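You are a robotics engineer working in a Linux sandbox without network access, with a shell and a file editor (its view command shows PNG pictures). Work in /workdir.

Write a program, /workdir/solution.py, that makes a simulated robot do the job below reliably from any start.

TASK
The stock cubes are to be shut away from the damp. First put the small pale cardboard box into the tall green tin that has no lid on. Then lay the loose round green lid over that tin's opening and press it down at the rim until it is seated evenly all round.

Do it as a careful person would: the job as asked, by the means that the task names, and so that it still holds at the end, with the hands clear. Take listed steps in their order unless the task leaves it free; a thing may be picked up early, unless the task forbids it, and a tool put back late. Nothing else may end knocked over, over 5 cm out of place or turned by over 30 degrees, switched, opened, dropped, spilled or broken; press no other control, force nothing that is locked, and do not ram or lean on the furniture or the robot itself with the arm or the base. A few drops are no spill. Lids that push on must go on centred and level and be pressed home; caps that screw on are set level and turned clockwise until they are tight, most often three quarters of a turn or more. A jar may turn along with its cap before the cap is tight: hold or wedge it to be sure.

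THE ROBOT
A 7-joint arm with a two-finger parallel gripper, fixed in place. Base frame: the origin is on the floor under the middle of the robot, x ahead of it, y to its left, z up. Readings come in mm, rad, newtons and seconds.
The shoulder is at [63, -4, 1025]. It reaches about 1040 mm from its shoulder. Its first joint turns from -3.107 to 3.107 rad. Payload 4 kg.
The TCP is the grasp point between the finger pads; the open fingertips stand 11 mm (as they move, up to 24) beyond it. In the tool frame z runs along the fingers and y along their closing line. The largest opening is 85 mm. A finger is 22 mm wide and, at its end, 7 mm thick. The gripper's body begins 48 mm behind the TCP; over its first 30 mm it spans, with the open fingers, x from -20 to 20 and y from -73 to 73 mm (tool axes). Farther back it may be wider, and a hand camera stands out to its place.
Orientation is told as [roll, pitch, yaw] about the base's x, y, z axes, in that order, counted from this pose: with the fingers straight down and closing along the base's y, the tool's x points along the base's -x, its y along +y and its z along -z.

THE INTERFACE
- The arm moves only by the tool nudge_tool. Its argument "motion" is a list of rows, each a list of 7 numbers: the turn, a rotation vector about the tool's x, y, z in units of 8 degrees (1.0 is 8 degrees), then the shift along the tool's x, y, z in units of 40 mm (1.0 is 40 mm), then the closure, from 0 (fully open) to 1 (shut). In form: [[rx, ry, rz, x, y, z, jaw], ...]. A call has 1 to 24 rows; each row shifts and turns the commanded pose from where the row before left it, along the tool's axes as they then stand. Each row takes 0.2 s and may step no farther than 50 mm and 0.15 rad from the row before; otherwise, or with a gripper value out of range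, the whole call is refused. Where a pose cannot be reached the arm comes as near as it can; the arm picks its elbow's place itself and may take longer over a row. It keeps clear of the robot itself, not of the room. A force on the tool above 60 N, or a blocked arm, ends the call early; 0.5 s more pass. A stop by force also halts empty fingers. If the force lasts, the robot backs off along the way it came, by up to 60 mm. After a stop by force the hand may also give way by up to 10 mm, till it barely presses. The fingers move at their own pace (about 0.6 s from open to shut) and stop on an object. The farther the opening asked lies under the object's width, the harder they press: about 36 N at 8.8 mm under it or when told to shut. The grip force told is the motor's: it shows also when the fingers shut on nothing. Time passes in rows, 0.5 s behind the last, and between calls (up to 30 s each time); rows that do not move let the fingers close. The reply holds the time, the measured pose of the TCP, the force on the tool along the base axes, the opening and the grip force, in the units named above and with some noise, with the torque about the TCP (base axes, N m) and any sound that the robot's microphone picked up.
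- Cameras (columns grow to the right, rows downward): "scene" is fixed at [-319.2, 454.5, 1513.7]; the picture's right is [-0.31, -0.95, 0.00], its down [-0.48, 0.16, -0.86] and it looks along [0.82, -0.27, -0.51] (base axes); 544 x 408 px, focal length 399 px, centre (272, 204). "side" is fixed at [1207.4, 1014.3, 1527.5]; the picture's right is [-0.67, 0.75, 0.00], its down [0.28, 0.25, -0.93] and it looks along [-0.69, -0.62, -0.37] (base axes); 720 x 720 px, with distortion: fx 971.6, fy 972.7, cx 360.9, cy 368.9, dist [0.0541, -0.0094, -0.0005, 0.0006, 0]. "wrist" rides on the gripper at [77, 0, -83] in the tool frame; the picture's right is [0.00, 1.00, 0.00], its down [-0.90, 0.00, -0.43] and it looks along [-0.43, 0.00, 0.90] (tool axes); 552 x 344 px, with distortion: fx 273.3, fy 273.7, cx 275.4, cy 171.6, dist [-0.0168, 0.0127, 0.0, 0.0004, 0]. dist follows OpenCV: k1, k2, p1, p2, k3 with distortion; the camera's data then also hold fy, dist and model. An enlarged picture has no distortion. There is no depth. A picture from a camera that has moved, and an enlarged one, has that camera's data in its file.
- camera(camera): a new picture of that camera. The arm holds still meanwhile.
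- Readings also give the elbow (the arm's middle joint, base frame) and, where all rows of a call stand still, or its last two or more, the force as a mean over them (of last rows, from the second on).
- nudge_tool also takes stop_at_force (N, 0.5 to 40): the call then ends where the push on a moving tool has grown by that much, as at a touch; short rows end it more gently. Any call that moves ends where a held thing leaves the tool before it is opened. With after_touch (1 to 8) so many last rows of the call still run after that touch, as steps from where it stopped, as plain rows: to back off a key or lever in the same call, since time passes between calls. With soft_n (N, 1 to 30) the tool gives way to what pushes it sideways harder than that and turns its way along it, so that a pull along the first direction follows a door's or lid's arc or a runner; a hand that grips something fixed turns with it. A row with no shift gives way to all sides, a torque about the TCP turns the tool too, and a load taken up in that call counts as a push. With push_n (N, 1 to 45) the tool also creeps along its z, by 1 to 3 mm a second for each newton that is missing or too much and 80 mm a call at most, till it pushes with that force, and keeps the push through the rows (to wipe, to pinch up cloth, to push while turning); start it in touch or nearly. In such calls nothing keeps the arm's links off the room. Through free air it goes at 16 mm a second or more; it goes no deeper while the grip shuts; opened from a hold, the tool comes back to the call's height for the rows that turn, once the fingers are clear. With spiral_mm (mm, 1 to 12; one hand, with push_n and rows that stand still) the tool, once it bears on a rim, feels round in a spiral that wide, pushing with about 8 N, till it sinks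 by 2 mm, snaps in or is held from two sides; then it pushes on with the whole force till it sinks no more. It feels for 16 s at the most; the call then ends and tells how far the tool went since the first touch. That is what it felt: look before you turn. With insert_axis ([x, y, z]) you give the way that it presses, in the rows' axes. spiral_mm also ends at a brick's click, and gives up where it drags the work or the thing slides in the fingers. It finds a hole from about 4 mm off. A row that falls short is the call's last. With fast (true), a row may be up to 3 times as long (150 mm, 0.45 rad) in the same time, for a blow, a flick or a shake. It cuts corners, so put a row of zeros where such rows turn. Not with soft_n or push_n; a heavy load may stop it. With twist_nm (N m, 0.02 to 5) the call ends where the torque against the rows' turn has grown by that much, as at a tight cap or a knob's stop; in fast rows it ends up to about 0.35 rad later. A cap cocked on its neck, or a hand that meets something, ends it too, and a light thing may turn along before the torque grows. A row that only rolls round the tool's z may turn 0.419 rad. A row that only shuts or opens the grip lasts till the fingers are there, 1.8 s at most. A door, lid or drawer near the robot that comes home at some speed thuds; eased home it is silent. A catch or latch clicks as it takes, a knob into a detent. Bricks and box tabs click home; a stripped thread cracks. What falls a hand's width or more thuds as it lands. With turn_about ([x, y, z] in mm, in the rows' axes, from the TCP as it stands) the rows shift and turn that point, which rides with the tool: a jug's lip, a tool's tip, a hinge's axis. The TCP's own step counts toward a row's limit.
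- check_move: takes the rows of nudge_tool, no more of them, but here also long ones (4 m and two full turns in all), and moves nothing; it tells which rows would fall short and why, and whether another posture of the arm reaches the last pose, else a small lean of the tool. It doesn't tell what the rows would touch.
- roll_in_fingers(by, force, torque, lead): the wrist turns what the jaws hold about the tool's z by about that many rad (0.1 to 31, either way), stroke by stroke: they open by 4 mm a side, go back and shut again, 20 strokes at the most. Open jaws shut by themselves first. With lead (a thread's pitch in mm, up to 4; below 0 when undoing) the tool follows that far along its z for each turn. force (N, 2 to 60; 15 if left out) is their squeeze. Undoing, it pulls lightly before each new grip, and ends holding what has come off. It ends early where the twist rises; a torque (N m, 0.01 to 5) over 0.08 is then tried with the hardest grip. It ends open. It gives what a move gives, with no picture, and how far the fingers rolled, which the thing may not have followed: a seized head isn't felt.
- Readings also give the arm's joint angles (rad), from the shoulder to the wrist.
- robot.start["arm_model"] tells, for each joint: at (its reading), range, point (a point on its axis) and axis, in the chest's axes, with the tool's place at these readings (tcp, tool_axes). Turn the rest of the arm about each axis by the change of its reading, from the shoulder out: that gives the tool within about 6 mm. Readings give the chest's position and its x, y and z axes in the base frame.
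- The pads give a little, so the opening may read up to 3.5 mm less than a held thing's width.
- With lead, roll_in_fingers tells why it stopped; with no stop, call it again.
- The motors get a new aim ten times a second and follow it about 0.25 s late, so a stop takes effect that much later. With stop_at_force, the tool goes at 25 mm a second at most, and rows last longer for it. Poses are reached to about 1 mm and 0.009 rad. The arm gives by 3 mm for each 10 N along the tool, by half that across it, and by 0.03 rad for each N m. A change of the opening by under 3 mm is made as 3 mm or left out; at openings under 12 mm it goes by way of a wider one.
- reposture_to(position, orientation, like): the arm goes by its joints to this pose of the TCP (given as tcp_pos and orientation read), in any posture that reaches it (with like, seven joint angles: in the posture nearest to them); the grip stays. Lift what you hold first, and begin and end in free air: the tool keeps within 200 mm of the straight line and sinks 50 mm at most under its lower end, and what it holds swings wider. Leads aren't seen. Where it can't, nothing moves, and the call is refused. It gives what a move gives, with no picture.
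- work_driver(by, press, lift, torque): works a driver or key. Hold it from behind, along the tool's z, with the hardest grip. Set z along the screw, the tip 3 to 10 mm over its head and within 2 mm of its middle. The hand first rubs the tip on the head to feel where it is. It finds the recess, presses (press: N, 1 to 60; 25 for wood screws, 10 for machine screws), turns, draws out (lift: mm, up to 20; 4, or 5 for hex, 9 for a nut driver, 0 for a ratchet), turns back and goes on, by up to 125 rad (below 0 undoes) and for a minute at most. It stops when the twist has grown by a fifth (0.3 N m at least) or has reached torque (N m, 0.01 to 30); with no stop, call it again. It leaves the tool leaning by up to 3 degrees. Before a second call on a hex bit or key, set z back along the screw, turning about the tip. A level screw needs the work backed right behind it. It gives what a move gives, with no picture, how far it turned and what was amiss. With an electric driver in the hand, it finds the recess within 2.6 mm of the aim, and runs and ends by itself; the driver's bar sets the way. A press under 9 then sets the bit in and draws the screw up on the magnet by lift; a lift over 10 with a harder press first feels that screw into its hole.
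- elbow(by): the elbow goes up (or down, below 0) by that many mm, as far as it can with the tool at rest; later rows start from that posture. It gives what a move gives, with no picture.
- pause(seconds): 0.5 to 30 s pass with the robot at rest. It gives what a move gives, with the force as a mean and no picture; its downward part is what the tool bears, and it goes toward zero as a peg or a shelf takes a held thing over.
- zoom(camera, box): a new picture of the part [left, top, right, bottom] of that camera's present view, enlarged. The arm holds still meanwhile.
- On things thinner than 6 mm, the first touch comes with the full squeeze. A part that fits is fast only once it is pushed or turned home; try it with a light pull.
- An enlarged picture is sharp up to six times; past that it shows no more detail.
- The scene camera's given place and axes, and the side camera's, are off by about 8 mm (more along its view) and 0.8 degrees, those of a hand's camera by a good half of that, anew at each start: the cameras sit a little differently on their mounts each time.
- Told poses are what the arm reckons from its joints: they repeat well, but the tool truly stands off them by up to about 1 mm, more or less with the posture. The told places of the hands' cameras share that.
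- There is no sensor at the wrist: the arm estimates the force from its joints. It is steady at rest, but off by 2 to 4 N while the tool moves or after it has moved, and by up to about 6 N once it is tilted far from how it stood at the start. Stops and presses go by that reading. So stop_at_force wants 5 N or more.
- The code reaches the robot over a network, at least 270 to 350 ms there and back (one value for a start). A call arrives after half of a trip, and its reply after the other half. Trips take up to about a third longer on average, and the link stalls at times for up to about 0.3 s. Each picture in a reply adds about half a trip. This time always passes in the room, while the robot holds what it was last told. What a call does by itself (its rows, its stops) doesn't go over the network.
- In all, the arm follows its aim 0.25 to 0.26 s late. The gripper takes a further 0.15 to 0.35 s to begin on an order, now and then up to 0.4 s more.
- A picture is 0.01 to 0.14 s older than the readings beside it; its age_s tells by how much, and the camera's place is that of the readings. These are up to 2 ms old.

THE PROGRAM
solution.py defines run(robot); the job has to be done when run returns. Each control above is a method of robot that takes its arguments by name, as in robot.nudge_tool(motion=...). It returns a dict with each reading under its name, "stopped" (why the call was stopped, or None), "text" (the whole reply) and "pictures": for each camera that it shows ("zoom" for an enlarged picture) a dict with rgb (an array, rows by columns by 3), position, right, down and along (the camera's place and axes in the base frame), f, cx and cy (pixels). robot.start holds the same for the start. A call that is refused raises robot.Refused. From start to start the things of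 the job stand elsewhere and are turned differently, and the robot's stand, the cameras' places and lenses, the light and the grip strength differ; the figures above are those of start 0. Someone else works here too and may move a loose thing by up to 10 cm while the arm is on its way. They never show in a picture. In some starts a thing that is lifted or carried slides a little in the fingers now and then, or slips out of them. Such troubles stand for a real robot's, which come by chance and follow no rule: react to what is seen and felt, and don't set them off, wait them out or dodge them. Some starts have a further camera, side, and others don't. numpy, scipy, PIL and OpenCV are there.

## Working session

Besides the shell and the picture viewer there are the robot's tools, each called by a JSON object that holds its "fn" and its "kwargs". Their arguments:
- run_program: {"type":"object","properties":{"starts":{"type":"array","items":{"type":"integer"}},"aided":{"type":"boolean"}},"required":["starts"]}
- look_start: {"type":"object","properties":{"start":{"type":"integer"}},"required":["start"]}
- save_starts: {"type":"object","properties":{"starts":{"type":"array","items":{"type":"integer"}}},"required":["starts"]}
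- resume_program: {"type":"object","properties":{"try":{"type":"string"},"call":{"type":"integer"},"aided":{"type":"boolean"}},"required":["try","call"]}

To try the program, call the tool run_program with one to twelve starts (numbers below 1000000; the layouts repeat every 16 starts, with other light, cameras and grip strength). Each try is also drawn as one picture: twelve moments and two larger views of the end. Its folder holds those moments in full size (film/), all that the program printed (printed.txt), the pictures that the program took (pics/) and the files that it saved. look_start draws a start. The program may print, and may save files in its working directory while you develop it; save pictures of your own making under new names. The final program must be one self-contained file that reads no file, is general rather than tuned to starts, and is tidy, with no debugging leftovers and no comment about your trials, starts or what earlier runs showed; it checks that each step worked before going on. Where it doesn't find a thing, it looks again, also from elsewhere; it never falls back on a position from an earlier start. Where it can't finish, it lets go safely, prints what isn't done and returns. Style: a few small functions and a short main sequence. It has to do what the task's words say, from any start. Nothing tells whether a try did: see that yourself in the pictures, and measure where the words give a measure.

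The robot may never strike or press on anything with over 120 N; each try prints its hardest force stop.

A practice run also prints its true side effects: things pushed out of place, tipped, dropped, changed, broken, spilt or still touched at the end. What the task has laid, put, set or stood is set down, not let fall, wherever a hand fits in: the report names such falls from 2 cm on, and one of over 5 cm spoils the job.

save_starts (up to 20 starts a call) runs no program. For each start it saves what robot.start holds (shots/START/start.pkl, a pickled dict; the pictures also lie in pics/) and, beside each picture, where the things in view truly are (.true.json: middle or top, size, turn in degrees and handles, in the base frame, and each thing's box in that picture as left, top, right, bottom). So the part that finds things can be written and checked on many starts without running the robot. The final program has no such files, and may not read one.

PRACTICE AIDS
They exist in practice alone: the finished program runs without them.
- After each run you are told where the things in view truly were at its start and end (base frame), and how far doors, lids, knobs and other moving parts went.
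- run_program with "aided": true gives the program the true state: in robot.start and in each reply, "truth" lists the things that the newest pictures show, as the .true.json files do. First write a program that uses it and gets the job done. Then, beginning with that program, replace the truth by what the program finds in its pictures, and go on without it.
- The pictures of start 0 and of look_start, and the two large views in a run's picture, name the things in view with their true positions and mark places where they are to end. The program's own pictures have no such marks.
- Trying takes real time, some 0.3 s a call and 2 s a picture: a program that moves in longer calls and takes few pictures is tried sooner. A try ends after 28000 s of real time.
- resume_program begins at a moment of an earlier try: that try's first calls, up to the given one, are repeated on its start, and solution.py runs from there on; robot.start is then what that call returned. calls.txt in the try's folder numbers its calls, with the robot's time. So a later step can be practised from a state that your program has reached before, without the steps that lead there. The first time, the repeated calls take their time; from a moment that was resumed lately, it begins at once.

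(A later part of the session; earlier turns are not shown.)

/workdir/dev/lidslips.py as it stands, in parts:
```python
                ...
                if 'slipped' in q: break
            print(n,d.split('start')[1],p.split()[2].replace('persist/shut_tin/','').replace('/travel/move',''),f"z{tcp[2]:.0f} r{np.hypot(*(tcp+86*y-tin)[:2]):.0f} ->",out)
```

```bash
cd /workdir; for d in runs/109_* runs/110_*; do n=$(grep -c '   #' $d/log.txt); [ $n -gt 0 ] && { echo == $d; grep -B1 '   #' $d/log.txt | grep -v '^--' | awk '/^   #/{print p" |"$0; next}{p=$1" "$3}' | sed 's/persist\///' | cut -c1-150; }; done
```

```text
== runs/109_start4138
53 shut_tin/bring_over/move |   # TROUBLE the load slipped out of the fingers
70 shut_tin/bring_over/move |   # TROUBLE the load slipped out of the fingers
82 shut_tin/take_lid/pinch/touch |   # TROUBLE the fingers did not come down astride the lid's rim
95 shut_tin/take_lid/pinch/touch |   # TROUBLE the fingers did not come down astride the lid's rim
108 shut_tin/take_lid/pinch/touch |   # TROUBLE the fingers did not come down astride the lid's rim
121 shut_tin/take_lid/pinch/touch |   # TROUBLE the fingers did not come down astride the lid's rim
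134 shut_tin/take_lid/pinch/touch |   # TROUBLE the fingers did not come down astride the lid's rim
148 shut_tin/take_lid/pinch/touch |   # TROUBLE the fingers did not come down astride the lid's rim
163 shut_tin/take_lid/pinch/touch |   # TROUBLE the fingers did not come down astride the lid's rim
178 shut_tin/take_lid/pinch/touch |   # TROUBLE the fingers did not come down astride the lid's rim
193 shut_tin/take_lid/pinch/touch |   # TROUBLE the fingers did not come down astride the lid's rim
208 shut_tin/take_lid/pinch/touch |   # TROUBLE the fingers did not come down astride the lid's rim
223 shut_tin/take_lid/pinch/touch |   # TROUBLE the fingers did not come down astride the lid's rim
238 shut_tin/take_lid/pinch/touch |   # TROUBLE the fingers did not come down astride the lid's rim
253 shut_tin/take_lid/pinch/touch |   # TROUBLE the fingers did not come down astride the lid's rim
268 shut_tin/take_lid/pinch/touch |   # TROUBLE the fingers did not come down astride the lid's rim
283 shut_tin/take_lid/pinch/touch |   # TROUBLE the fingers did not come down astride the lid's rim
298 shut_tin/take_lid/pinch/touch |   # TROUBLE the fingers did not come down astride the lid's rim
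== runs/109_start4139
50 shut_tin/take_lid/move |   # TROUBLE the load slipped out of the fingers
110 shut_tin/seat_lid/seat_lid/back_off |   # COCKED
== runs/109_start4140
49 shut_tin/take_lid/move |   # TROUBLE the load slipped out of the fingers
== runs/109_start4145
50 shut_tin/take_lid/move |   # TROUBLE the load slipped out of the fingers
== runs/110_start4146
93 shut_tin/seat_lid/seat_lid/back_off |   # COCKED
154 shut_tin/seat_lid/seat_lid/back_off |   # COCKED
208 shut_tin/seat_lid/seat_lid/back_off |   # COCKED
== runs/110_start4149
100 shut_tin/seat_lid/seat_lid/back_off |   # COCKED
== runs/110_start4153
52 shut_tin/take_lid/move |   # TROUBLE the load slipped out of the fingers
69 shut_tin/bring_over/move |   # TROUBLE the load slipped out of the fingers
84 shut_tin/take_lid/move |   # TROUBLE the load slipped out of the fingers
143 shut_tin/seat_lid/seat_lid/back_off |   # COCKED
160 shut_tin/put_on/touch |   # TROUBLE the load slipped out of the fingers
== runs/110_start4157
27 stow_box/take_box/rise/move |   # TROUBLE the load slipped out of the fingers
40 stow_box/take_box/rise/move |   # TROUBLE the load slipped out of the fingers
53 stow_box/take_box/rise/move |   # TROUBLE the load slipped out of the fingers
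66 stow_box/take_box/rise/move |   # TROUBLE the load slipped out of the fingers
146 shut_tin/seat_lid/seat_lid/back_off |   # COCKED
160 shut_tin/take_lid |   # TROUBLE the load slipped out of the fingers
```

```bash
cd /workdir; awk '$1>=45 && $1<=135 || /#/' runs/109_start4138/log.txt | sed 's/persist\/shut_tin\///' | cut -c1-260 | head -110
```

```text
45 87.9 take_lid/close_in/hover/travel/move nudge {'motion': 15} [177.1, 573.5, 1168.6] [-0.075, 0.054, -2.645] F [1.6, -0.1, -0.6] gap 85.1 0.1 J [1.4, 0.7, 0.0, 0.4, -0.0, 1.9, -0.9]  
46 90.5 take_lid/close_in/hover/travel/move nudge {'motion': 9} [178.8, 573.0, 837.2] [-0.002, 0.002, -2.635] F [0.7, 0.3, 1.1] gap 85.1 0.0 J [1.4, 0.8, 0.0, 1.3, -0.0, 1.0, -0.8]  
47 take_lid/close_in/look camera {'camera': 'wrist'}  [('box', [430.0, 277.0, 760.0], -28.0, 0), ('tin', [432.0, 276.0, 894.0], 46.0, 0), ('lid', [219.0, 502.0, 724.0], 135.0, 0)]
48 93.7 take_lid/pinch/grip nudge {'motion': 5} [178.6, 572.1, 836.7] [-0.002, 0.002, -2.635] F [0.7, 0.3, 1.3] gap 28.8 0.1 J [1.4, 0.8, 0.0, 1.3, -0.0, 1.0, -0.8]  
49 95.0 take_lid/pinch/move nudge {'motion': 2} [179.9, 574.9, 767.1] [0.004, -0.004, -2.636] F [-0.2, -0.2, 0.2] gap 28.8 0.1 J [1.4, 0.9, 0.0, 1.3, -0.0, 0.9, -0.8]  
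50 98.6 take_lid/pinch/touch nudge {'motion': 14, 'stop_at_force': 6} [180.5, 574.0, 745.7] [0.003, -0.005, -2.644] F [-0.1, -0.5, 0.4] gap 28.8 0.1 J [1.4, 1.0, 0.0, 1.3, -0.0, 0.9, -0.8]  
51 100.8 take_lid/pinch/take/grip nudge {'motion': 5} [180.5, 574.0, 746.1] [0.005, -0.003, -2.644] F [-0.4, -0.4, 1.1] gap 7.2 25.9 J [1.4, 1.0, 0.0, 1.3, -0.0, 0.9, -0.8]  
52 102.4 take_lid/move nudge {'motion': 4} [179.8, 573.6, 820.0] [0.003, -0.005, -2.644] F [0.7, 0.2, -1.5] gap 7.2 25.7 J [1.4, 0.9, 0.0, 1.3, -0.0, 1.0, -0.8]  
53 103.7 bring_over/move nudge {'motion': 2} [198.8, 555.0, 821.0] [0.001, 0.007, -2.644] F [1.0, 0.4, -0.8] gap 0.0 20.5 J [1.3, 0.8, 0.0, 1.3, -0.0, 1.0, -0.8] stopped in row 2: the held thing left the tool; the commanded pose is  
   # TROUBLE the load slipped out of the fingers
54 106.0 persist/let_go/let_go/release/grip nudge {'motion': 5} [198.8, 554.8, 820.9] [0.003, 0.007, -2.644] F [0.9, 0.6, -0.4] gap 12.1 0.0 J [1.3, 0.8, 0.0, 1.3, -0.0, 1.0, -0.8]  
55 108.7 persist/let_go/let_go/rise/move nudge {'motion': 9} [198.9, 554.3, 1169.3] [-0.04, 0.049, -2.644] F [0.4, -0.3, -0.2] gap 12.1 0.0 J [1.3, 0.7, 0.0, 0.5, -0.0, 1.9, -0.8]  
56 111.3 lid_on/look_down/grip nudge {'motion': 5} [198.9, 554.8, 1168.7] [-0.04, 0.049, -2.644] F [0.7, -0.8, 0.0] gap 84.8 0.1 J [1.3, 0.7, 0.0, 0.5, -0.0, 1.9, -0.8]  
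57 115.3 lid_on/look_down/aim/travel/move nudge {'motion': 16} [427.2, 263.0, 1237.0] [0.068, 0.002, -0.932] F [-0.1, 0.0, -0.7] gap 84.8 0.0 J [0.5, 0.4, -0.2, 0.8, 0.1, 1.9, 1.5]  
58 lid_on/look_down/look camera {'camera': 'wrist'}  [('box', [430.0, 277.0, 760.0], -28.0, 0), ('tin', [432.0, 276.0, 894.0], 46.0, 0)]
59 120.1 search/aim/travel/move nudge {'motion': 13} [241.4, 520.3, 1220.3] [0.127, 0.098, -1.101] F [0.3, 0.4, -0.9] gap 84.8 0.1 J [1.2, 0.6, -0.3, 0.5, 0.2, 1.9, 0.7]  
60 search/look camera {'camera': 'wrist'}  [('box', [430.0, 277.0, 760.0], -28.0, 0), ('tin', [432.0, 276.0, 894.0], 46.0, 0)]
61 124.5 take_lid/close_in/hover/travel/move nudge {'motion': 15} [183.4, 574.5, 1167.8] [-0.075, 0.063, -2.655] F [0.1, -0.4, -0.6] gap 84.8 0.0 J [1.3, 0.7, -0.0, 0.4, 0.0, 1.9, -0.9]  
62 127.9 take_lid/close_in/hover/travel/move nudge {'motion': 9} [182.1, 575.1, 836.3] [-0.009, 0.002, -2.644] F [1.8, -0.6, -0.4] gap 84.8 0.0 J [1.3, 0.8, -0.0, 1.3, 0.0, 1.0, -0.9]  
63 take_lid/close_in/look camera {'camera': 'wrist'}  [('box', [430.0, 277.0, 760.0], -28.0, 0), ('tin', [432.0, 276.0, 894.0], 46.0, 0), ('lid', [222.0, 504.0, 724.0], 133.0, 0)]
64 131.1 take_lid/pinch/grip nudge {'motion': 5} [182.2, 575.0, 836.1] [-0.007, 0.002, -2.646] F [1.9, -0.4, -0.5] gap 28.1 0.1 J [1.3, 0.8, -0.0, 1.3, 0.0, 1.0, -0.9]  
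65 132.4 take_lid/pinch/move nudge {'motion': 2} [183.1, 576.1, 767.0] [0.005, 0.002, -2.644] F [0.4, -0.3, -0.5] gap 28.1 0.0 J [1.4, 0.9, -0.0, 1.3, 0.0, 0.9, -0.9]  
66 136.1 take_lid/pinch/touch nudge {'motion': 14, 'stop_at_force': 6} [183.0, 576.7, 745.4] [0.004, 0.002, -2.644] F [1.6, 0.7, -0.9] gap 28.1 0.0 J [1.4, 1.0, -0.0, 1.3, 0.0, 0.9, -0.9]  
67 138.3 take_lid/pinch/take/grip nudge {'motion': 5} [183.1, 576.4, 746.2] [0.007, 0.002, -2.644] F [1.5, 0.3, -0.7] gap 7.2 26.0 J [1.4, 1.0, -0.0, 1.3, 0.0, 0.9, -0.9]  
68 140.1 take_lid/move nudge {'motion': 4} [183.2, 576.2, 821.1] [0.004, 0.002, -2.644] F [1.5, -0.9, -1.6] gap 7.2 25.6 J [1.4, 0.9, -0.0, 1.3, 0.0, 1.0, -0.9]  
69 141.4 bring_over/move nudge {'motion': 2} [202.0, 557.2, 820.7] [-0.003, -0.003, -2.645] F [1.2, 0.9, -2.1] gap 7.2 25.5 J [1.3, 0.8, -0.0, 1.3, 0.0, 1.0, -0.8]  
70 145.8 bring_over/move nudge {'motion': 17} [199.9, 558.2, 1223.9] [-0.14, 0.136, -2.654] F [0.9, 0.4, -1.6] gap 0.0 19.7 J [1.3, 0.6, -0.0, 0.4, 0.0, 1.9, -0.8] stopped in row 17: the held thing left the tool; the commanded pose is ['heard: thud']
   # TROUBLE the load slipped out of the fingers
71 148.0 persist/let_go/let_go/release/grip nudge {'motion': 5} [200.0, 558.1, 1223.9] [-0.138, 0.136, -2.654] F [0.6, 0.5, -1.8] gap 12.1 0.0 J [1.3, 0.6, -0.0, 0.4, 0.0, 1.9, -0.8]  
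72 150.7 lid_on/look_down/grip nudge {'motion': 5} [200.0, 558.1, 1223.9] [-0.138, 0.136, -2.654] F [0.8, 0.4, -1.8] gap 85.1 0.0 J [1.3, 0.6, -0.0, 0.4, 0.0, 1.9, -0.8]  
73 154.8 lid_on/look_down/aim/travel/move nudge {'motion': 16} [427.2, 263.4, 1237.3] [0.071, 0.002, -0.938] F [1.1, 0.4, -0.4] gap 85.1 0.1 J [0.5, 0.4, -0.3, 0.8, 0.1, 1.9, 1.5]  
74 lid_on/look_down/look camera {'camera': 'wrist'}  [('box', [430.0, 277.0, 760.0], -28.0, 0), ('tin', [432.0, 276.0, 894.0], 46.0, 0)]
75 158.9 search/aim/travel/move nudge {'motion': 13} [239.4, 519.8, 1219.0] [0.124, 0.099, -1.096] F [2.0, -0.1, -0.8] gap 85.1 0.0 J [1.2, 0.6, -0.3, 0.5, 0.2, 1.9, 0.7]  
76 search/look camera {'camera': 'wrist'}  [('box', [430.0, 277.0, 760.0], -28.0, 0), ('tin', [432.0, 276.0, 894.0], 46.0, 0)]
77 163.1 take_lid/close_in/hover/travel/move nudge {'motion': 14} [244.5, 495.3, 1168.5] [0.002, 0.0, -2.616] F [1.1, 0.2, -0.2] gap 85.1 0.1 J [1.2, 0.6, -0.0, 0.7, 0.0, 1.9, -0.7]  
78 165.7 take_lid/close_in/hover/travel/move nudge {'motion': 9} [244.3, 496.0, 836.4] [0.0, 0.0, -2.623] F [0.9, 1.6, -0.1] gap 85.1 0.0 J [1.2, 0.7, -0.0, 1.5, 0.0, 0.9, -0.7]  
79 take_lid/close_in/look camera {'camera': 'wrist'}  [('box', [430.0, 277.0, 760.0], -28.0, 0), ('tin', [432.0, 276.0, 894.0], 46.0, 0), ('lid', [286.0, 423.0, 724.0], -74.0, 180)]
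80 169.0 take_lid/pinch/grip nudge {'motion': 5} [244.3, 495.7, 836.7] [0.0, 0.002, -2.623] F [1.5, 1.3, 0.0] gap 27.5 0.1 J [1.2, 0.7, -0.0, 1.5, 0.0, 0.9, -0.7]  
81 170.3 take_lid/pinch/move nudge {'motion': 2} [248.8, 497.0, 765.9] [0.003, -0.004, -2.615] F [-0.2, -0.1, -0.1] gap 27.5 0.0 J [1.2, 0.9, -0.0, 1.5, 0.0, 0.8, -0.7]  
82 173.7 take_lid/pinch/touch nudge {'motion': 13, 'stop_at_force': 6} [248.7, 497.4, 752.8] [0.003, -0.002, -2.615] F [-0.1, 0.1, 0.7] gap 27.5 0.1 J [1.2, 0.9, -0.0, 1.5, 0.0, 0.7, -0.7] stopped in row 13: the force on the tool changed by as much as was ask 
   # TROUBLE the fingers did not come down astride the lid's rim
83 175.9 persist/let_go/let_go/release/grip nudge {'motion': 5} [248.7, 497.3, 752.8] [0.003, -0.002, -2.615] F [0.0, 0.2, -0.4] gap 40.0 0.1 J [1.2, 0.9, -0.0, 1.5, 0.0, 0.7, -0.7]  
84 179.7 persist/let_go/let_go/rise/move nudge {'motion': 11} [249.4, 495.3, 1166.1] [0.003, -0.002, -2.615] F [0.4, 0.6, -0.6] gap 39.6 0.1 J [1.2, 0.6, -0.0, 0.7, 0.0, 1.9, -0.7]  
85 182.3 lid_on/look_down/grip nudge {'motion': 5} [249.4, 496.1, 1166.5] [0.003, -0.004, -2.615] F [0.8, 0.9, -1.3] gap 85.1 0.1 J [1.2, 0.6, -0.0, 0.6, 0.0, 1.9, -0.7]  
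86 186.3 lid_on/look_down/aim/travel/move nudge {'motion': 16} [428.1, 262.3, 1237.1] [0.073, 0.004, -0.932] F [1.5, 0.2, -0.2] gap 85.1 0.1 J [0.4, 0.4, -0.3, 0.8, 0.1, 1.9, 1.5]  
87 lid_on/look_down/look camera {'camera': 'wrist'}  [('box', [430.0, 277.0, 760.0], -28.0, 0), ('tin', [432.0, 276.0, 894.0], 46.0, 0)]
88 190.4 search/aim/travel/move nudge {'motion': 13} [241.1, 521.2, 1219.2] [0.127, 0.096, -1.096] F [0.8, -0.2, -1.0] gap 85.1 0.0 J [1.2, 0.6, -0.3, 0.5, 0.2, 1.9, 0.7]  
89 search/look camera {'camera': 'wrist'}  [('box', [430.0, 277.0, 760.0], -28.0, 0), ('tin', [432.0, 276.0, 894.0], 46.0, 0)]
90 194.5 take_lid/close_in/hover/travel/move nudge {'motion': 14} [244.1, 495.2, 1168.0] [-0.003, -0.005, -2.625] F [0.8, 1.1, 1.1] gap 85.1 0.2 J [1.2, 0.6, -0.1, 0.7, 0.0, 1.9, -0.7]  
91 197.2 take_lid/close_in/hover/travel/move nudge {'motion': 9} [244.5, 496.6, 837.5] [0.002, 0.003, -2.614] F [1.3, 0.9, -0.1] gap 85.1 0.0 J [1.2, 0.7, -0.1, 1.5, 0.0, 0.9, -0.7]  
92 take_lid/close_in/look camera {'camera': 'wrist'}  [('box', [430.0, 277.0, 760.0], -28.0, 0), ('tin', [432.0, 276.0, 894.0], 46.0, 0), ('lid', [286.0, 423.0, 724.0], -74.0, 180)]
93 200.5 take_lid/pinch/grip nudge {'motion': 5} [244.3, 496.3, 837.2] [0.002, 0.003, -2.614] F [1.4, 0.8, -0.2] gap 28.4 0.0 J [1.2, 0.7, -0.1, 1.5, 0.0, 0.9, -0.7]  
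94 201.7 take_lid/pinch/move nudge {'motion': 2} [250.0, 497.7, 766.8] [-0.007, -0.002, -2.622] F [0.2, 0.7, 0.5] gap 28.4 0.0 J [1.2, 0.8, -0.0, 1.5, 0.0, 0.8, -0.7]  
95 205.2 take_lid/pinch/touch nudge {'motion': 14, 'stop_at_force': 6} [249.0, 496.8, 752.8] [-0.005, -0.002, -2.623] F [-0.2, -0.3, 1.7] gap 28.4 0.3 J [1.2, 0.9, -0.0, 1.5, 0.0, 0.7, -0.7] stopped in row 13: the force on the tool changed by as much as was as
   # TROUBLE the fingers did not come down astride the lid's rim
96 207.4 persist/let_go/let_go/release/grip nudge {'motion': 5} [249.0, 496.8, 752.9] [-0.005, -0.002, -2.623] F [-0.4, -0.2, 0.7] gap 40.3 0.1 J [1.2, 0.9, -0.0, 1.5, 0.0, 0.7, -0.7]  
97 210.4 persist/let_go/let_go/rise/move nudge {'motion': 11} [247.8, 496.4, 1168.7] [-0.007, 0.0, -2.623] F [1.3, -0.1, -1.3] gap 40.3 0.1 J [1.2, 0.6, -0.1, 0.7, 0.0, 1.9, -0.7]  
98 213.0 lid_on/look_down/grip nudge {'motion': 5} [247.6, 496.7, 1167.8] [-0.005, -0.002, -2.623] F [1.6, -0.2, -0.7] gap 85.1 0.0 J [1.2, 0.6, -0.1, 0.7, 0.0, 1.9, -0.7]  
99 217.1 lid_on/look_down/aim/travel/move nudge {'motion': 16} [427.8, 263.9, 1238.2] [0.079, -0.002, -0.928] F [0.6, 0.3, -1.2] gap 85.1 0.0 J [0.4, 0.4, -0.3, 0.8, 0.1, 1.9, 1.5]  
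100 lid_on/look_down/look camera {'camera': 'wrist'}  [('box', [430.0, 277.0, 760.0], -28.0, 0), ('tin', [432.0, 276.0, 894.0], 46.0, 0)]
101 221.2 search/aim/travel/move nudge {'motion': 13} [240.5, 521.0, 1219.7] [0.12, 0.096, -1.1] F [1.5, 0.9, -1.0] gap 85.1 0.0 J [1.1, 0.6, -0.3, 0.5, 0.2, 1.9, 0.7]  
102 search/look camera {'camera': 'wrist'}  [('box', [430.0, 277.0, 760.0], -28.0, 0), ('tin', [432.0, 276.0, 894.0], 46.0, 0)]
103 225.5 take_lid/close_in/hover/travel/move nudge {'motion': 14} [244.3, 495.8, 1168.1] [-0.002, -0.005, -2.622] F [-0.1, 0.4, -0.2] gap 85.1 0.1 J [1.2, 0.6, -0.1, 0.7, 0.0, 1.9, -0.7]  
104 228.9 take_lid/close_in/hover/travel/move nudge {'motion': 9} [244.2, 495.9, 838.0] [0.0, 0.002, -2.615] F [1.1, 1.0, -0.9] gap 85.1 0.0 J [1.2, 0.7, -0.1, 1.5, 0.1, 0.9, -0.7]  
105 take_lid/close_in/look camera {'camera': 'wrist'}  
106 231.9 take_lid/pinch/grip nudge {'motion': 5} [244.2, 495.9, 837.9] [0.0, 0.002, -2.615] F [1.1, 0.7, -1.2] gap 28.4 0.0 J [1.2, 0.7, -0.1, 1.5, 0.1, 0.9, -0.7]  
107 233.3 take_lid/pinch/move nudge {'motion': 2} [242.9, 497.8, 766.2] [0.0, 0.002, -2.615] F [0.9, 0.3, -1.1] gap 28.4 0.0 J [1.2, 0.8, -0.1, 1.5, 0.1, 0.8, -0.7]  
108 236.8 take_lid/pinch/touch nudge {'motion': 14, 'stop_at_force': 6} [243.0, 498.4, 752.8] [0.0, 0.002, -2.615] F [0.1, 0.2, 0.4] gap 28.4 0.1 J [1.2, 0.9, -0.1, 1.5, 0.1, 0.7, -0.7] stopped in row 13: the force on the tool changed by as much as was ask 
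   # TROUBLE the fingers did not come down astride the lid's rim
109 239.1 persist/let_go/let_go/release/grip nudge {'motion': 5} [243.0, 498.4, 752.9] [0.0, 0.002, -2.615] F [0.0, 0.1, -0.1] gap 40.3 0.0 J [1.2, 0.9, -0.1, 1.5, 0.1, 0.7, -0.7]  
110 242.9 persist/let_go/let_go/rise/move nudge {'motion': 11} [244.6, 498.3, 1166.3] [0.0, 0.002, -2.615] F [0.4, 0.7, 0.4] gap 40.3 0.0 J [1.2, 0.6, -0.1, 0.7, 0.0, 1.9, -0.7]  
111 245.1 lid_on/look_down/grip nudge {'motion': 5} [244.7, 498.2, 1166.5] [0.0, 0.002, -2.615] F [0.2, 0.6, 0.2] gap 85.1 0.1 J [1.2, 0.6, -0.1, 0.7, 0.0, 1.9, -0.7]  
112 249.1 lid_on/look_down/aim/travel/move nudge {'motion': 16} [427.1, 263.5, 1237.5] [0.074, 0.0, -0.935] F [0.7, 0.1, -1.2] gap 85.1 0.0 J [0.4, 0.4, -0.4, 0.8, 0.1, 1.9, 1.5]  
113 lid_on/look_down/look camera {'camera': 'wrist'}  [('box', [430.0, 277.0, 760.0], -28.0, 0), ('tin', [432.0, 276.0, 894.0], 46.0, 0)]
114 254.1 search/aim/travel/move nudge {'motion': 13} [240.1, 520.4, 1221.2] [0.119, 0.098, -1.096] F [1.4, -0.3, -0.4] gap 85.1 0.0 J [1.1, 0.6, -0.3, 0.5, 0.2, 1.9, 0.7]  
115 search/look camera {'camera': 'wrist'}  [('box', [430.0, 277.0, 760.0], -28.0, 0), ('tin', [432.0, 276.0, 894.0], 46.0, 0)]
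116 258.3 take_lid/close_in/hover/travel/move nudge {'motion': 14} [244.6, 495.7, 1166.3] [-0.002, -0.004, -2.623] F [0.0, 0.5, -1.3] gap 85.1 0.0 J [1.2, 0.6, -0.1, 0.7, 0.1, 1.9, -0.7]  
117 260.9 take_lid/close_in/hover/travel/move nudge {'motion': 9} [245.7, 496.0, 837.9] [0.0, 0.005, -2.621] F [1.0, 0.2, 0.1] gap 85.1 0.0 J [1.2, 0.7, -0.1, 1.5, 0.1, 0.9, -0.8]  
118 take_lid/close_in/look camera {'camera': 'wrist'}  
119 264.1 take_lid/pinch/grip nudge {'motion': 5} [245.4, 495.2, 838.1] [0.0, 0.005, -2.621] F [0.5, 0.2, -0.7] gap 28.4 0.0 J [1.2, 0.7, -0.1, 1.5, 0.1, 0.9, -0.8]  
120 265.3 take_lid/pinch/move nudge {'motion': 2} [249.6, 497.7, 766.9] [0.002, 0.003, -2.613] F [1.1, 0.1, 0.5] gap 28.4 0.1 J [1.2, 0.8, -0.1, 1.5, 0.1, 0.8, -0.8]  
121 268.9 take_lid/pinch/touch nudge {'motion': 14, 'stop_at_force': 6} [249.3, 497.4, 752.6] [0.004, 0.002, -2.613] F [0.1, 0.0, 0.2] gap 28.4 0.0 J [1.2, 0.9, -0.1, 1.5, 0.1, 0.7, -0.8] stopped in row 14: the force on the tool changed by as much as was ask 
   # TROUBLE the fingers did not come down astride the lid's rim
122 271.1 persist/let_go/let_go/release/grip nudge {'motion': 5} [249.3, 497.4, 752.7] [0.004, 0.002, -2.613] F [0.4, 0.7, -1.2] gap 40.3 0.0 J [1.2, 0.9, -0.1, 1.5, 0.1, 0.7, -0.8]  
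123 274.9 persist/let_go/let_go/rise/move nudge {'motion': 11} [251.7, 496.7, 1167.6] [0.004, 0.002, -2.613] F [-0.3, 0.1, 0.0] gap 40.3 0.1 J [1.2, 0.6, -0.1, 0.6, 0.1, 1.9, -0.7]  
124 277.3 lid_on/look_down/grip nudge {'motion': 5} [251.7, 496.7, 1167.7] [0.004, 0.002, -2.613] F [0.0, 0.3, 0.1] gap 85.1 0.1 J [1.2, 0.6, -0.1, 0.6, 0.1, 1.9, -0.7]  
125 281.3 lid_on/look_down/aim/travel/move nudge {'motion': 16} [427.1, 262.9, 1236.2] [0.066, 0.005, -0.934] F [1.5, 0.8, -0.4] gap 85.1 0.0 J [0.4, 0.4, -0.4, 0.8, 0.2, 1.9, 1.5]  
126 lid_on/look_down/look camera {'camera': 'wrist'}  [('box', [430.0, 277.0, 760.0], -28.0, 0), ('tin', [432.0, 276.0, 894.0], 46.0, 0)]
127 286.1 search/aim/travel/move nudge {'motion': 13} [240.9, 520.2, 1220.5] [0.122, 0.101, -1.096] F [1.2, 1.3, -0.2] gap 85.1 0.1 J [1.1, 0.6, -0.4, 0.5, 0.3, 1.9, 0.7]  
128 search/look camera {'camera': 'wrist'}  [('box', [430.0, 277.0, 760.0], -28.0, 0), ('tin', [432.0, 276.0, 894.0], 46.0, 0)]
129 290.3 take_lid/close_in/hover/travel/move nudge {'motion': 14} [243.5, 495.3, 1168.1] [0.004, 0.002, -2.62] F [0.4, 0.4, -0.5] gap 85.1 0.0 J [1.2, 0.6, -0.1, 0.7, 0.1, 1.9, -0.7]  
130 292.9 take_lid/close_in/hover/travel/move nudge {'motion': 9} [244.8, 496.2, 837.0] [0.002, 0.002, -2.62] F [0.2, 0.7, -1.0] gap 85.1 0.0 J [1.1, 0.7, -0.1, 1.5, 0.1, 0.9, -0.8]  
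131 take_lid/close_in/look camera {'camera': 'wrist'}  [('box', [430.0, 277.0, 760.0], -28.0, 0), ('tin', [432.0, 276.0, 894.0], 46.0, 0), ('lid', [286.0, 423.0, 724.0], -74.0, 180)]
132 296.1 take_lid/pinch/grip nudge {'motion': 5} [244.9, 496.0, 837.0] [0.002, 0.004, -2.62] F [0.1, 0.6, -0.9] gap 28.1 0.1 J [1.1, 0.7, -0.1, 1.5, 0.1, 0.9, -0.8]  
133 297.3 take_lid/pinch/move nudge {'motion': 2} [249.5, 497.3, 766.1] [-0.007, 0.0, -2.611] F [1.1, 0.5, -0.1] gap 28.1 0.0 J [1.1, 0.9, -0.1, 1.5, 0.1, 0.8, -0.8]  
134 300.7 take_lid/pinch/touch nudge {'motion': 14, 'stop_at_force': 6} [249.3, 497.0, 752.6] [-0.007, 0.0, -2.611] F [1.3, -0.1, 2.2] gap 28.4 0.2 J [1.1, 0.9, -0.1, 1.5, 0.1, 0.7, -0.8] stopped in row 13: the force on the tool changed by as much as was ask 
   # TROUBLE the fingers did not come down astride the lid's rim
135 303.0 persist/let_go/let_go/release/grip nudge {'motion': 5} [249.3, 497.0, 752.7] [-0.007, 0.0, -2.611] F [1.1, 0.2, 1.4] gap 40.3 0.0 J [1.1, 0.9, -0.1, 1.5, 0.1, 0.7, -0.8]  
   # TROUBLE the fingers did not come down astride the lid's rim
   # TROUBLE the fingers did not come down astride the lid's rim
   # TROUBLE the fingers did not come down astride the lid's rim
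   # TROUBLE the fingers did not come down astride the lid's rim
   # TROUBLE the fingers did not come down astride the lid's rim
   # TROUBLE the fingers did not come down astride the lid's rim
   # TROUBLE the fingers did not come down astride the lid's rim
   # TROUBLE the fingers did not come down astride the lid's rim
   # TROUBLE the fingers did not come down astride the lid's rim
   # TROUBLE the fingers did not come down astride the lid's rim
   # TROUBLE the fingers did not come down astride the lid's rim
```

View /workdir/runs/109_start4138/film.png

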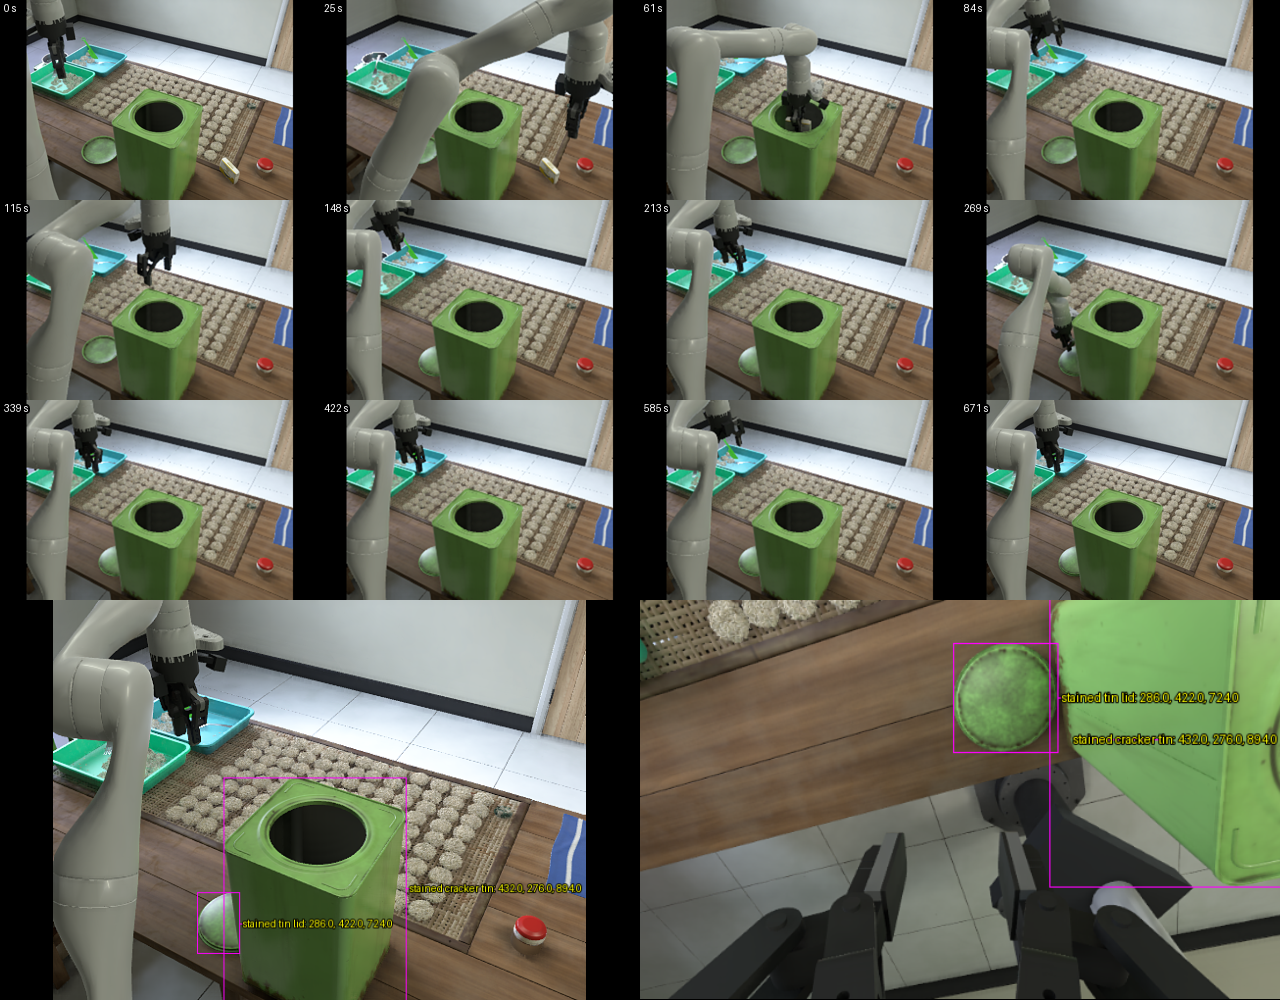

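```bash
cd /workdir; for s in 110_start4146 110_start4149 109_start4139 110_start4157; do echo == $s; grep -E "put_on|lid_on/look_down/look|#|pinch/take" runs/$s/log.txt | sed 's/persist\/shut_tin\///; s/ J \[.*\] / /; s/(.box.[^)]*), //' | cut -c1-200; done | head -120
```

```text
== 110_start4146
42 lid_on/look_down/look camera {'camera': 'wrist'}  [('tin', [453.0, 382.0, 894.0], 135.0, 0)]
51 100.0 take_lid/pinch/take/grip nudge {'motion': 5} [205.1, 603.1, 747.0] [0.009, -0.003, -2.494] F [-0.5, 0.2, 1.1] gap 7.2 43.1  
56 114.8 put_on/locate/aim/travel/move nudge {'motion': 16} [430.2, 345.0, 1227.1] [0.099, -0.004, -0.798] F [-0.9, 1.0, 0.3] gap 7.2 41.9  
57 put_on/locate/look camera {'camera': 'wrist'}  [('tin', [453.0, 382.0, 894.0], 135.0, 0), ('lid', [481.0, 406.0, 1186.0], -121.0, 14)]
58 put_on/look camera {'camera': 'wrist'}  [('tin', [453.0, 382.0, 894.0], 135.0, 0), ('lid', [481.0, 406.0, 1186.0], -121.0, 14)]
59 118.0 put_on/move nudge {'motion': 5} [397.1, 314.1, 1126.1] [0.377, 0.054, -0.794] F [-1.6, 1.8, 1.6] gap 7.2 43.2  
60 119.1 put_on/move nudge {'motion': 1} [397.0, 315.5, 1103.1] [0.377, 0.049, -0.787] F [-1.4, 0.3, 1.9] gap 7.2 42.4  
61 122.4 put_on/touch nudge {'motion': 14, 'stop_at_force': 6} [397.8, 315.6, 1093.6] [0.375, 0.049, -0.787] F [-1.8, 0.4, 3.0] gap 7.2 42.4 stopped in row 12: the force on the tool changed by as much
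62 124.7 put_on/release/grip nudge {'motion': 5} [398.1, 315.7, 1095.2] [0.377, 0.047, -0.787] F [-1.1, 0.6, 4.4] gap 18.8 0.2  
63 125.8 put_on/move nudge {'motion': 1} [397.5, 314.9, 1123.6] [0.377, 0.049, -0.789] F [-0.9, 0.8, 1.2] gap 18.8 0.0  
67 lid_on/look_down/look camera {'camera': 'wrist'}  [('tin', [453.0, 382.0, 894.0], 135.0, 0), ('lid', [454.0, 384.0, 1070.0], -121.0, 1)]
   # COCKED
99 211.7 take_lid/pinch/take/grip nudge {'motion': 5} [496.1, 453.9, 1093.7] [-0.105, 0.026, 2.616] F [-3.3, -3.3, 2.7] gap 10.8 43.0  
104 223.4 take_lid/pinch/take/grip nudge {'motion': 5} [477.7, 462.6, 1092.1] [-0.08, 0.023, 2.874] F [-2.0, -2.4, 2.1] gap 7.6 43.2  
108 237.6 put_on/locate/aim/travel/move nudge {'motion': 24} [430.5, 345.0, 1227.9] [0.098, 0.0, -0.805] F [-1.8, 0.5, -1.0] gap 6.8 42.2  
109 238.7 put_on/locate/aim/travel/move elbow {'by': 100} [430.1, 345.1, 1227.9] [0.097, -0.002, -0.807] F [-1.7, 0.5, -1.3] gap 6.8 42.4  ['out of reach, approached as far as the arm can: row 1']
110 put_on/locate/look camera {'camera': 'wrist'}  [('tin', [454.0, 386.0, 894.0], 135.0, 0), ('lid', [489.0, 401.0, 1201.0], 29.0, 4)]
111 put_on/look camera {'camera': 'wrist'}  [('tin', [454.0, 386.0, 894.0], 135.0, 0), ('lid', [489.0, 401.0, 1201.0], 29.0, 4)]
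112 242.3 put_on/move nudge {'motion': 5} [392.3, 326.4, 1128.5] [0.19, 0.0, -0.797] F [-0.5, -0.3, 1.0] gap 6.8 42.4  
113 243.5 put_on/move elbow {'by': 100} [392.3, 326.7, 1128.2] [0.189, 0.0, -0.797] F [-0.6, 0.0, 0.6] gap 6.8 43.1  ['out of reach, approached as far as the arm can: row 1']
114 244.5 put_on/move nudge {'motion': 1} [392.0, 326.8, 1106.1] [0.189, 0.0, -0.797] F [-0.7, 0.3, 0.8] gap 6.8 42.1  
115 245.7 put_on/move elbow {'by': 100} [391.9, 326.7, 1106.2] [0.189, 0.0, -0.797] F [-0.6, 0.2, 0.4] gap 6.8 42.3  ['out of reach, approached as far as the arm can: row 1']
116 249.3 put_on/touch nudge {'motion': 14, 'stop_at_force': 6} [392.7, 327.0, 1093.1] [0.189, 0.0, -0.797] F [-0.5, 0.2, 2.0] gap 6.8 42.3 stopped in row 14: the force on the tool changed by as much 
117 251.6 put_on/release/grip nudge {'motion': 5} [392.8, 327.5, 1094.3] [0.189, 0.0, -0.789] F [-0.4, 0.8, 3.8] gap 18.8 0.1  
118 252.6 put_on/move nudge {'motion': 1} [393.1, 326.7, 1122.8] [0.189, 0.0, -0.789] F [-0.7, -0.4, 1.3] gap 18.8 0.1  
119 253.8 put_on/move elbow {'by': 100} [393.0, 326.8, 1122.8] [0.189, 0.0, -0.789] F [-1.3, -0.3, 1.3] gap 18.8 0.1  ['out of reach, approached as far as the arm can: row 1']
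125 lid_on/look_down/look camera {'camera': 'wrist'}  [('tin', [454.0, 386.0, 894.0], 135.0, 0), ('lid', [452.0, 386.0, 1070.0], 30.0, 1)]
   # COCKED
160 341.4 take_lid/pinch/take/grip nudge {'motion': 5} [374.8, 406.9, 1092.8] [0.01, 0.0, -1.836] F [-0.3, -0.1, 3.4] gap 7.2 42.3  
164 351.9 put_on/locate/aim/travel/move nudge {'motion': 10} [430.6, 348.8, 1227.3] [0.106, 0.0, -0.806] F [-1.2, -0.1, 1.2] gap 7.2 42.0  
165 354.0 put_on/locate/aim/travel/move elbow {'by': 100} [430.3, 348.8, 1227.2] [0.107, -0.002, -0.798] F [-1.3, -0.3, 1.2] gap 7.2 41.3  ['out of reach, approached as far as the arm can: row 1']
166 put_on/locate/look camera {'camera': 'wrist'}  [('tin', [454.0, 386.0, 894.0], 135.0, 0), ('lid', [489.0, 403.0, 1196.0], 90.0, 9)]
167 put_on/look camera {'camera': 'wrist'}  [('tin', [454.0, 386.0, 894.0], 135.0, 0), ('lid', [489.0, 403.0, 1196.0], 90.0, 9)]
168 357.4 put_on/move nudge {'motion': 5} [390.5, 325.7, 1123.8] [0.298, 0.009, -0.801] F [-1.7, 1.2, 0.3] gap 7.2 42.5  
169 358.5 put_on/move nudge {'motion': 1} [391.3, 326.1, 1102.2] [0.297, 0.005, -0.793] F [-1.3, 0.2, 0.8] gap 7.2 41.7  
170 361.2 put_on/touch nudge {'motion': 14, 'stop_at_force': 6} [390.1, 325.7, 1093.3] [0.297, 0.004, -0.793] F [-1.8, 0.4, 3.3] gap 7.2 41.7 stopped in row 9: the force on the tool changed by as much
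171 363.5 put_on/release/grip nudge {'motion': 5} [391.0, 326.5, 1095.2] [0.301, 0.002, -0.792] F [-2.1, 1.0, 5.1] gap 18.8 0.1  
172 364.5 put_on/move nudge {'motion': 1} [390.4, 326.2, 1123.5] [0.297, 0.004, -0.792] F [-0.3, 1.5, 0.6] gap 18.8 0.1  
176 lid_on/look_down/look camera {'camera': 'wrist'}  [('tin', [454.0, 386.0, 894.0], 135.0, 0), ('lid', [452.0, 385.0, 1069.0], 90.0, 1)]
   # COCKED
216 464.9 take_lid/pinch/take/grip nudge {'motion': 5} [382.5, 343.3, 1092.3] [0.007, 0.002, -1.042] F [-0.3, 2.8, 3.6] gap 10.4 42.7  
220 474.5 take_lid/pinch/take/grip nudge {'motion': 5} [395.9, 327.6, 1092.7] [0.004, -0.002, -0.791] F [0.8, 0.9, 4.3] gap 7.2 42.7  
224 483.8 put_on/locate/aim/travel/move nudge {'motion': 2} [431.1, 349.1, 1226.9] [0.105, -0.002, -0.791] F [-0.6, 1.0, 1.4] gap 7.2 42.5  
225 put_on/locate/look camera {'camera': 'wrist'}  [('tin', [454.0, 386.0, 894.0], 135.0, 0), ('lid', [486.0, 406.0, 1191.0], 90.0, 12)]
226 put_on/look camera {'camera': 'wrist'}  [('tin', [454.0, 386.0, 894.0], 135.0, 0), ('lid', [486.0, 406.0, 1191.0], 90.0, 12)]
227 487.0 put_on/move nudge {'motion': 5} [391.5, 323.5, 1123.5] [0.353, 0.004, -0.798] F [-0.2, 1.6, 0.6] gap 7.2 42.8  
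228 488.1 put_on/move nudge {'motion': 1} [392.9, 324.6, 1101.3] [0.356, -0.002, -0.798] F [-1.4, 1.9, 0.1] gap 7.2 42.4  
229 490.9 put_on/touch nudge {'motion': 14, 'stop_at_force': 6} [393.3, 325.0, 1093.2] [0.354, -0.002, -0.798] F [-2.6, 1.6, 2.6] gap 7.2 42.9 stopped in row 10: the force on the tool changed by as mu
230 493.2 put_on/release/grip nudge {'motion': 5} [393.6, 325.4, 1095.1] [0.358, -0.002, -0.798] F [-1.6, 2.0, 5.1] gap 18.8 0.1  
231 494.2 put_on/move nudge {'motion': 1} [392.7, 324.3, 1123.3] [0.356, -0.002, -0.798] F [-2.3, 0.6, 1.1] gap 18.8 0.1  
235 lid_on/look_down/look camera {'camera': 'wrist'}  [('tin', [454.0, 386.0, 894.0], 135.0, 0), ('lid', [454.0, 386.0, 1068.0], 89.0, 0)]
== 110_start4149
42 lid_on/look_down/look camera {'camera': 'wrist'}  [('tin', [467.0, 281.0, 894.0], -56.0, 0)]
51 99.7 take_lid/pinch/take/grip nudge {'motion': 5} [174.8, 571.7, 747.4] [0.003, 0.0, -2.564] F [-1.2, 1.5, 2.2] gap 7.3 42.8  
56 114.1 put_on/locate/aim/travel/move nudge {'motion': 15} [445.6, 254.7, 1228.1] [0.044, -0.002, -0.962] F [0.1, 2.0, -0.2] gap 7.3 42.3  
57 put_on/locate/look camera {'camera': 'wrist'}  [('tin', [467.0, 281.0, 894.0], -56.0, 0), ('lid', [509.0, 303.0, 1199.0], -130.0, 4)]
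58 put_on/look camera {'camera': 'wrist'}  [('tin', [467.0, 281.0, 894.0], -56.0, 0), ('lid', [509.0, 303.0, 1199.0], -130.0, 4)]
59 117.1 put_on/move nudge {'motion': 5} [402.1, 231.6, 1126.7] [0.15, 0.002, -0.965] F [0.2, 0.5, 1.0] gap 6.6 42.6  
60 118.3 put_on/move elbow {'by': 100} [402.4, 231.9, 1126.5] [0.148, 0.002, -0.965] F [-0.3, 0.3, 1.1] gap 6.6 42.3  ['out of reach, approached as far as the arm can: row 1']
61 119.3 put_on/move nudge {'motion': 1} [402.6, 232.1, 1105.1] [0.148, 0.002, -0.965] F [-1.0, 0.5, 0.3] gap 6.6 42.7  
62 120.5 put_on/move elbow {'by': 100} [402.6, 232.1, 1105.8] [0.148, 0.002, -0.965] F [-1.1, 0.7, 0.1] gap 6.6 42.5  ['out of reach, approached as far as the arm can: row 1']
63 123.7 put_on/touch nudge {'motion': 14, 'stop_at_force': 6} [402.8, 232.2, 1093.2] [0.148, 0.002, -0.965] F [-0.6, -0.1, 2.7] gap 6.6 42.6 stopped in row 12: the force on the tool changed by as muc
64 126.0 put_on/release/grip nudge {'motion': 5} [402.9, 232.4, 1094.0] [0.148, 0.002, -0.965] F [0.5, 0.3, 4.7] gap 18.9 0.1  
65 127.0 put_on/move nudge {'motion': 1} [402.5, 232.0, 1122.8] [0.148, 0.004, -0.965] F [-0.5, 1.5, -0.4] gap 18.9 0.1  
66 128.1 put_on/move elbow {'by': 100} [402.6, 232.2, 1122.8] [0.148, 0.002, -0.965] F [-0.6, 1.5, -0.3] gap 18.9 0.0  ['out of reach, approached as far as the arm can: row 1']
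72 lid_on/look_down/look camera {'camera': 'wrist'}  [('tin', [467.0, 281.0, 894.0], -56.0, 0), ('lid', [469.0, 282.0, 1070.0], -130.0, 1)]
   # COCKED
107 219.3 take_lid/pinch/take/grip nudge {'motion': 5} [549.0, 301.7, 1092.4] [0.005, -0.004, 1.773] F [-3.2, 3.2, 3.2] gap 7.7 42.6  
111 232.6 put_on/locate/aim/travel/move nudge {'motion': 24} [422.3, 327.9, 1227.0] [0.052, 0.071, -1.93] F [2.4, 1.1, -0.1] gap 6.6 42.5  
112 235.2 put_on/locate/aim/travel/move nudge {'motion': 9} [445.5, 254.0, 1227.7] [0.051, 0.002, -0.972] F [0.0, -0.1, -1.5] gap 6.6 42.0  
113 put_on/locate/look camera {'camera': 'wrist'}  [('tin', [472.0, 278.0, 894.0], -56.0, 0), ('lid', [505.0, 308.0, 1197.0], 80.0, 7)]
114 put_on/look camera {'camera': 'wrist'}  [('tin', [472.0, 278.0, 894.0], -56.0, 0), ('lid', [505.0, 308.0, 1197.0], 80.0, 7)]
115 238.3 put_on/move nudge {'motion': 5} [406.1, 224.5, 1127.4] [0.206, -0.001, -0.969] F [-0.7, 0.9, 1.3] gap 6.6 42.3  
116 239.4 put_on/move nudge {'motion': 1} [406.3, 224.5, 1105.6] [0.19, -0.003, -0.977] F [0.6, 0.8, 1.0] gap 6.6 42.3  
117 242.7 put_on/touch nudge {'motion': 14, 'stop_at_force': 6} [406.9, 224.3, 1093.6] [0.189, -0.003, -0.977] F [-0.4, 0.1, 1.5] gap 6.6 42.6 stopped in row 12: the force on the tool changed by as mu
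118 244.9 put_on/release/grip nudge {'motion': 5} [407.0, 224.6, 1094.5] [0.19, -0.003, -0.977] F [0.4, 1.1, 2.9] gap 18.9 0.0  
119 246.0 put_on/move nudge {'motion': 1} [407.2, 224.2, 1123.6] [0.19, -0.003, -0.977] F [-1.6, 0.1, 1.8] gap 18.9 0.1  
123 lid_on/look_down/look camera {'camera': 'wrist'}  [('tin', [472.0, 278.0, 894.0], -56.0, 0), ('lid', [472.0, 278.0, 1068.0], 78.0, 0)]
== 109_start4139
40 lid_on/look_down/look camera {'camera': 'wrist'}  [('tin', [595.0, 293.0, 895.0], -60.0, 1)]
49 105.0 take_lid/pinch/take/grip nudge {'motion': 5} [280.4, 607.0, 747.1] [0.0, 0.004, -2.571] F [0.8, -1.4, -2.0] gap 7.2 20.8  
   # TROUBLE the load slipped out of the fingers
55 lid_on/look_down/look camera {'camera': 'wrist'}  [('tin', [595.0, 293.0, 895.0], -60.0, 1)]
64 139.1 take_lid/pinch/take/grip nudge {'motion': 5} [278.6, 617.0, 747.4] [-0.002, 0.002, -2.585] F [-0.4, -1.6, -0.9] gap 7.2 20.7  
69 154.3 put_on/locate/aim/travel/move nudge {'motion': 14} [551.8, 258.4, 1225.6] [0.173, 0.003, -1.074] F [0.7, 0.6, -0.4] gap 6.1 19.9  
70 put_on/locate/look camera {'camera': 'wrist'}  [('tin', [595.0, 293.0, 895.0], -60.0, 1), ('lid', [602.0, 286.0, 1148.0], -131.0, 45)]
71 put_on/look camera {'camera': 'wrist'}  [('tin', [595.0, 293.0, 895.0], -60.0, 1), ('lid', [602.0, 286.0, 1148.0], -131.0, 45)]
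72 158.2 put_on/move nudge {'motion': 6} [512.4, 242.7, 1125.8] [0.777, 0.023, -1.058] F [-1.0, -2.4, -2.2] gap 6.1 19.4  
73 159.5 put_on/move nudge {'motion': 1} [513.0, 243.4, 1104.2] [0.791, 0.023, -1.057] F [-2.1, -3.1, 1.3] gap 6.1 19.9  
74 162.9 put_on/touch nudge {'motion': 14, 'stop_at_force': 6} [511.7, 243.2, 1092.2] [0.796, 0.023, -1.059] F [0.5, -3.9, -0.1] gap 6.5 20.1 stopped in row 13: the force on the tool changed by as muc
75 165.2 put_on/release/grip nudge {'motion': 5} [513.0, 243.7, 1094.6] [0.794, 0.016, -1.059] F [-0.7, -1.2, 1.5] gap 19.2 0.1  
76 166.4 put_on/move nudge {'motion': 1} [512.8, 242.9, 1121.9] [0.789, 0.017, -1.061] F [-0.6, -1.5, -1.7] gap 18.8 0.1  
80 lid_on/look_down/look camera {'camera': 'wrist'}  [('tin', [595.0, 293.0, 895.0], -60.0, 1), ('lid', [590.0, 290.0, 1070.0], -135.0, 3)]
   # COCKED
116 256.8 take_lid/pinch/take/grip nudge {'motion': 5} [508.7, 282.5, 1094.2] [0.007, 0.003, -1.515] F [0.9, -2.1, 2.9] gap 7.6 21.2  
120 266.5 put_on/locate/aim/travel/move nudge {'motion': 4} [552.8, 257.6, 1226.1] [0.171, 0.004, -1.07] F [-1.5, -2.0, -1.4] gap 6.8 20.2  
121 put_on/locate/look camera {'camera': 'wrist'}  [('tin', [594.0, 294.0, 895.0], -60.0, 1), ('lid', [611.0, 296.0, 1165.0], -102.0, 32)]
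122 put_on/look camera {'camera': 'wrist'}  [('tin', [594.0, 294.0, 895.0], -60.0, 1), ('lid', [611.0, 296.0, 1165.0], -102.0, 32)]
123 270.3 put_on/move nudge {'motion': 6} [516.2, 244.8, 1122.5] [0.747, 0.005, -1.065] F [0.1, -1.2, 0.0] gap 6.8 20.7  
124 271.5 put_on/move elbow {'by': 100} [515.9, 244.7, 1123.5] [0.747, 0.005, -1.065] F [-0.6, -0.5, -0.2] gap 6.8 20.7  ['out of reach, approached as far as the arm can: row 1']
125 272.6 put_on/move nudge {'motion': 1} [515.5, 244.7, 1100.4] [0.749, 0.012, -1.065] F [-0.1, -1.0, 1.2] gap 6.8 20.4  
126 273.8 put_on/move elbow {'by': 100} [515.6, 244.7, 1100.7] [0.747, 0.012, -1.065] F [0.2, -0.9, 1.5] gap 6.8 20.9  ['out of reach, approached as far as the arm can: row 1']
127 277.1 put_on/touch nudge {'motion': 14, 'stop_at_force': 6} [516.2, 244.4, 1092.1] [0.754, 0.009, -1.065] F [1.4, -2.2, 0.2] gap 6.8 20.5 stopped in row 12: the force on the tool changed by as muc
128 279.4 put_on/release/grip nudge {'motion': 5} [516.4, 245.4, 1094.4] [0.754, 0.014, -1.065] F [-1.7, 0.7, 1.9] gap 18.8 0.1  
129 280.5 put_on/move nudge {'motion': 1} [515.4, 244.6, 1122.1] [0.749, 0.016, -1.066] F [-0.4, -1.4, -1.6] gap 18.8 0.0  
130 281.7 put_on/move elbow {'by': 100} [515.6, 244.7, 1122.2] [0.749, 0.016, -1.065] F [0.0, -1.1, -2.1] gap 18.8 0.0  ['out of reach, approached as far as the arm can: row 1']
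135 lid_on/look_down/look camera {'camera': 'wrist'}  [('tin', [594.0, 294.0, 895.0], -60.0, 1), ('lid', [594.0, 293.0, 1070.0], -108.0, 1)]
== 110_start4157
   # TROUBLE the load slipped out of the fingers
   # TROUBLE the load slipped out of the fingers
   # TROUBLE the load slipped out of the fingers
   # TROUBLE the load slipped out of the fingers
94 lid_on/look_down/look camera {'camera': 'wrist'}  [('tin', [507.0, 244.0, 894.0], -54.0, 0)]
103 218.7 take_lid/pinch/take/grip nudge {'motion': 5} [209.1, 535.1, 746.7] [0.0, -0.002, -2.552] F [0.4, 0.8, 1.1] gap 7.2 21.7  
108 233.5 put_on/locate/aim/travel/move nudge {'motion': 14} [482.5, 217.9, 1227.5] [0.059, 0.002, -1.077] F [-1.3, 0.5, -0.7] gap 6.0 20.5  
109 put_on/locate/look camera {'camera': 'wrist'}  [('tin', [507.0, 244.0, 894.0], -54.0, 0), ('lid', [521.0, 244.0, 1143.0], -128.0, 53)]
110 put_on/look camera {'camera': 'wrist'}  [('tin', [507.0, 244.0, 894.0], -54.0, 0), ('lid', [521.0, 244.0, 1143.0], -128.0, 53)]
111 237.3 put_on/move nudge {'motion': 7} [431.3, 188.4, 1124.7] [0.749, 0.005, -1.07] F [-0.4, 0.7, -0.2] gap 6.0 20.9  
112 238.4 put_on/move nudge {'motion': 1} [429.1, 188.9, 1103.6] [0.754, 0.004, -1.064] F [-3.6, -0.5, 1.0] gap 6.3 20.5  
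```

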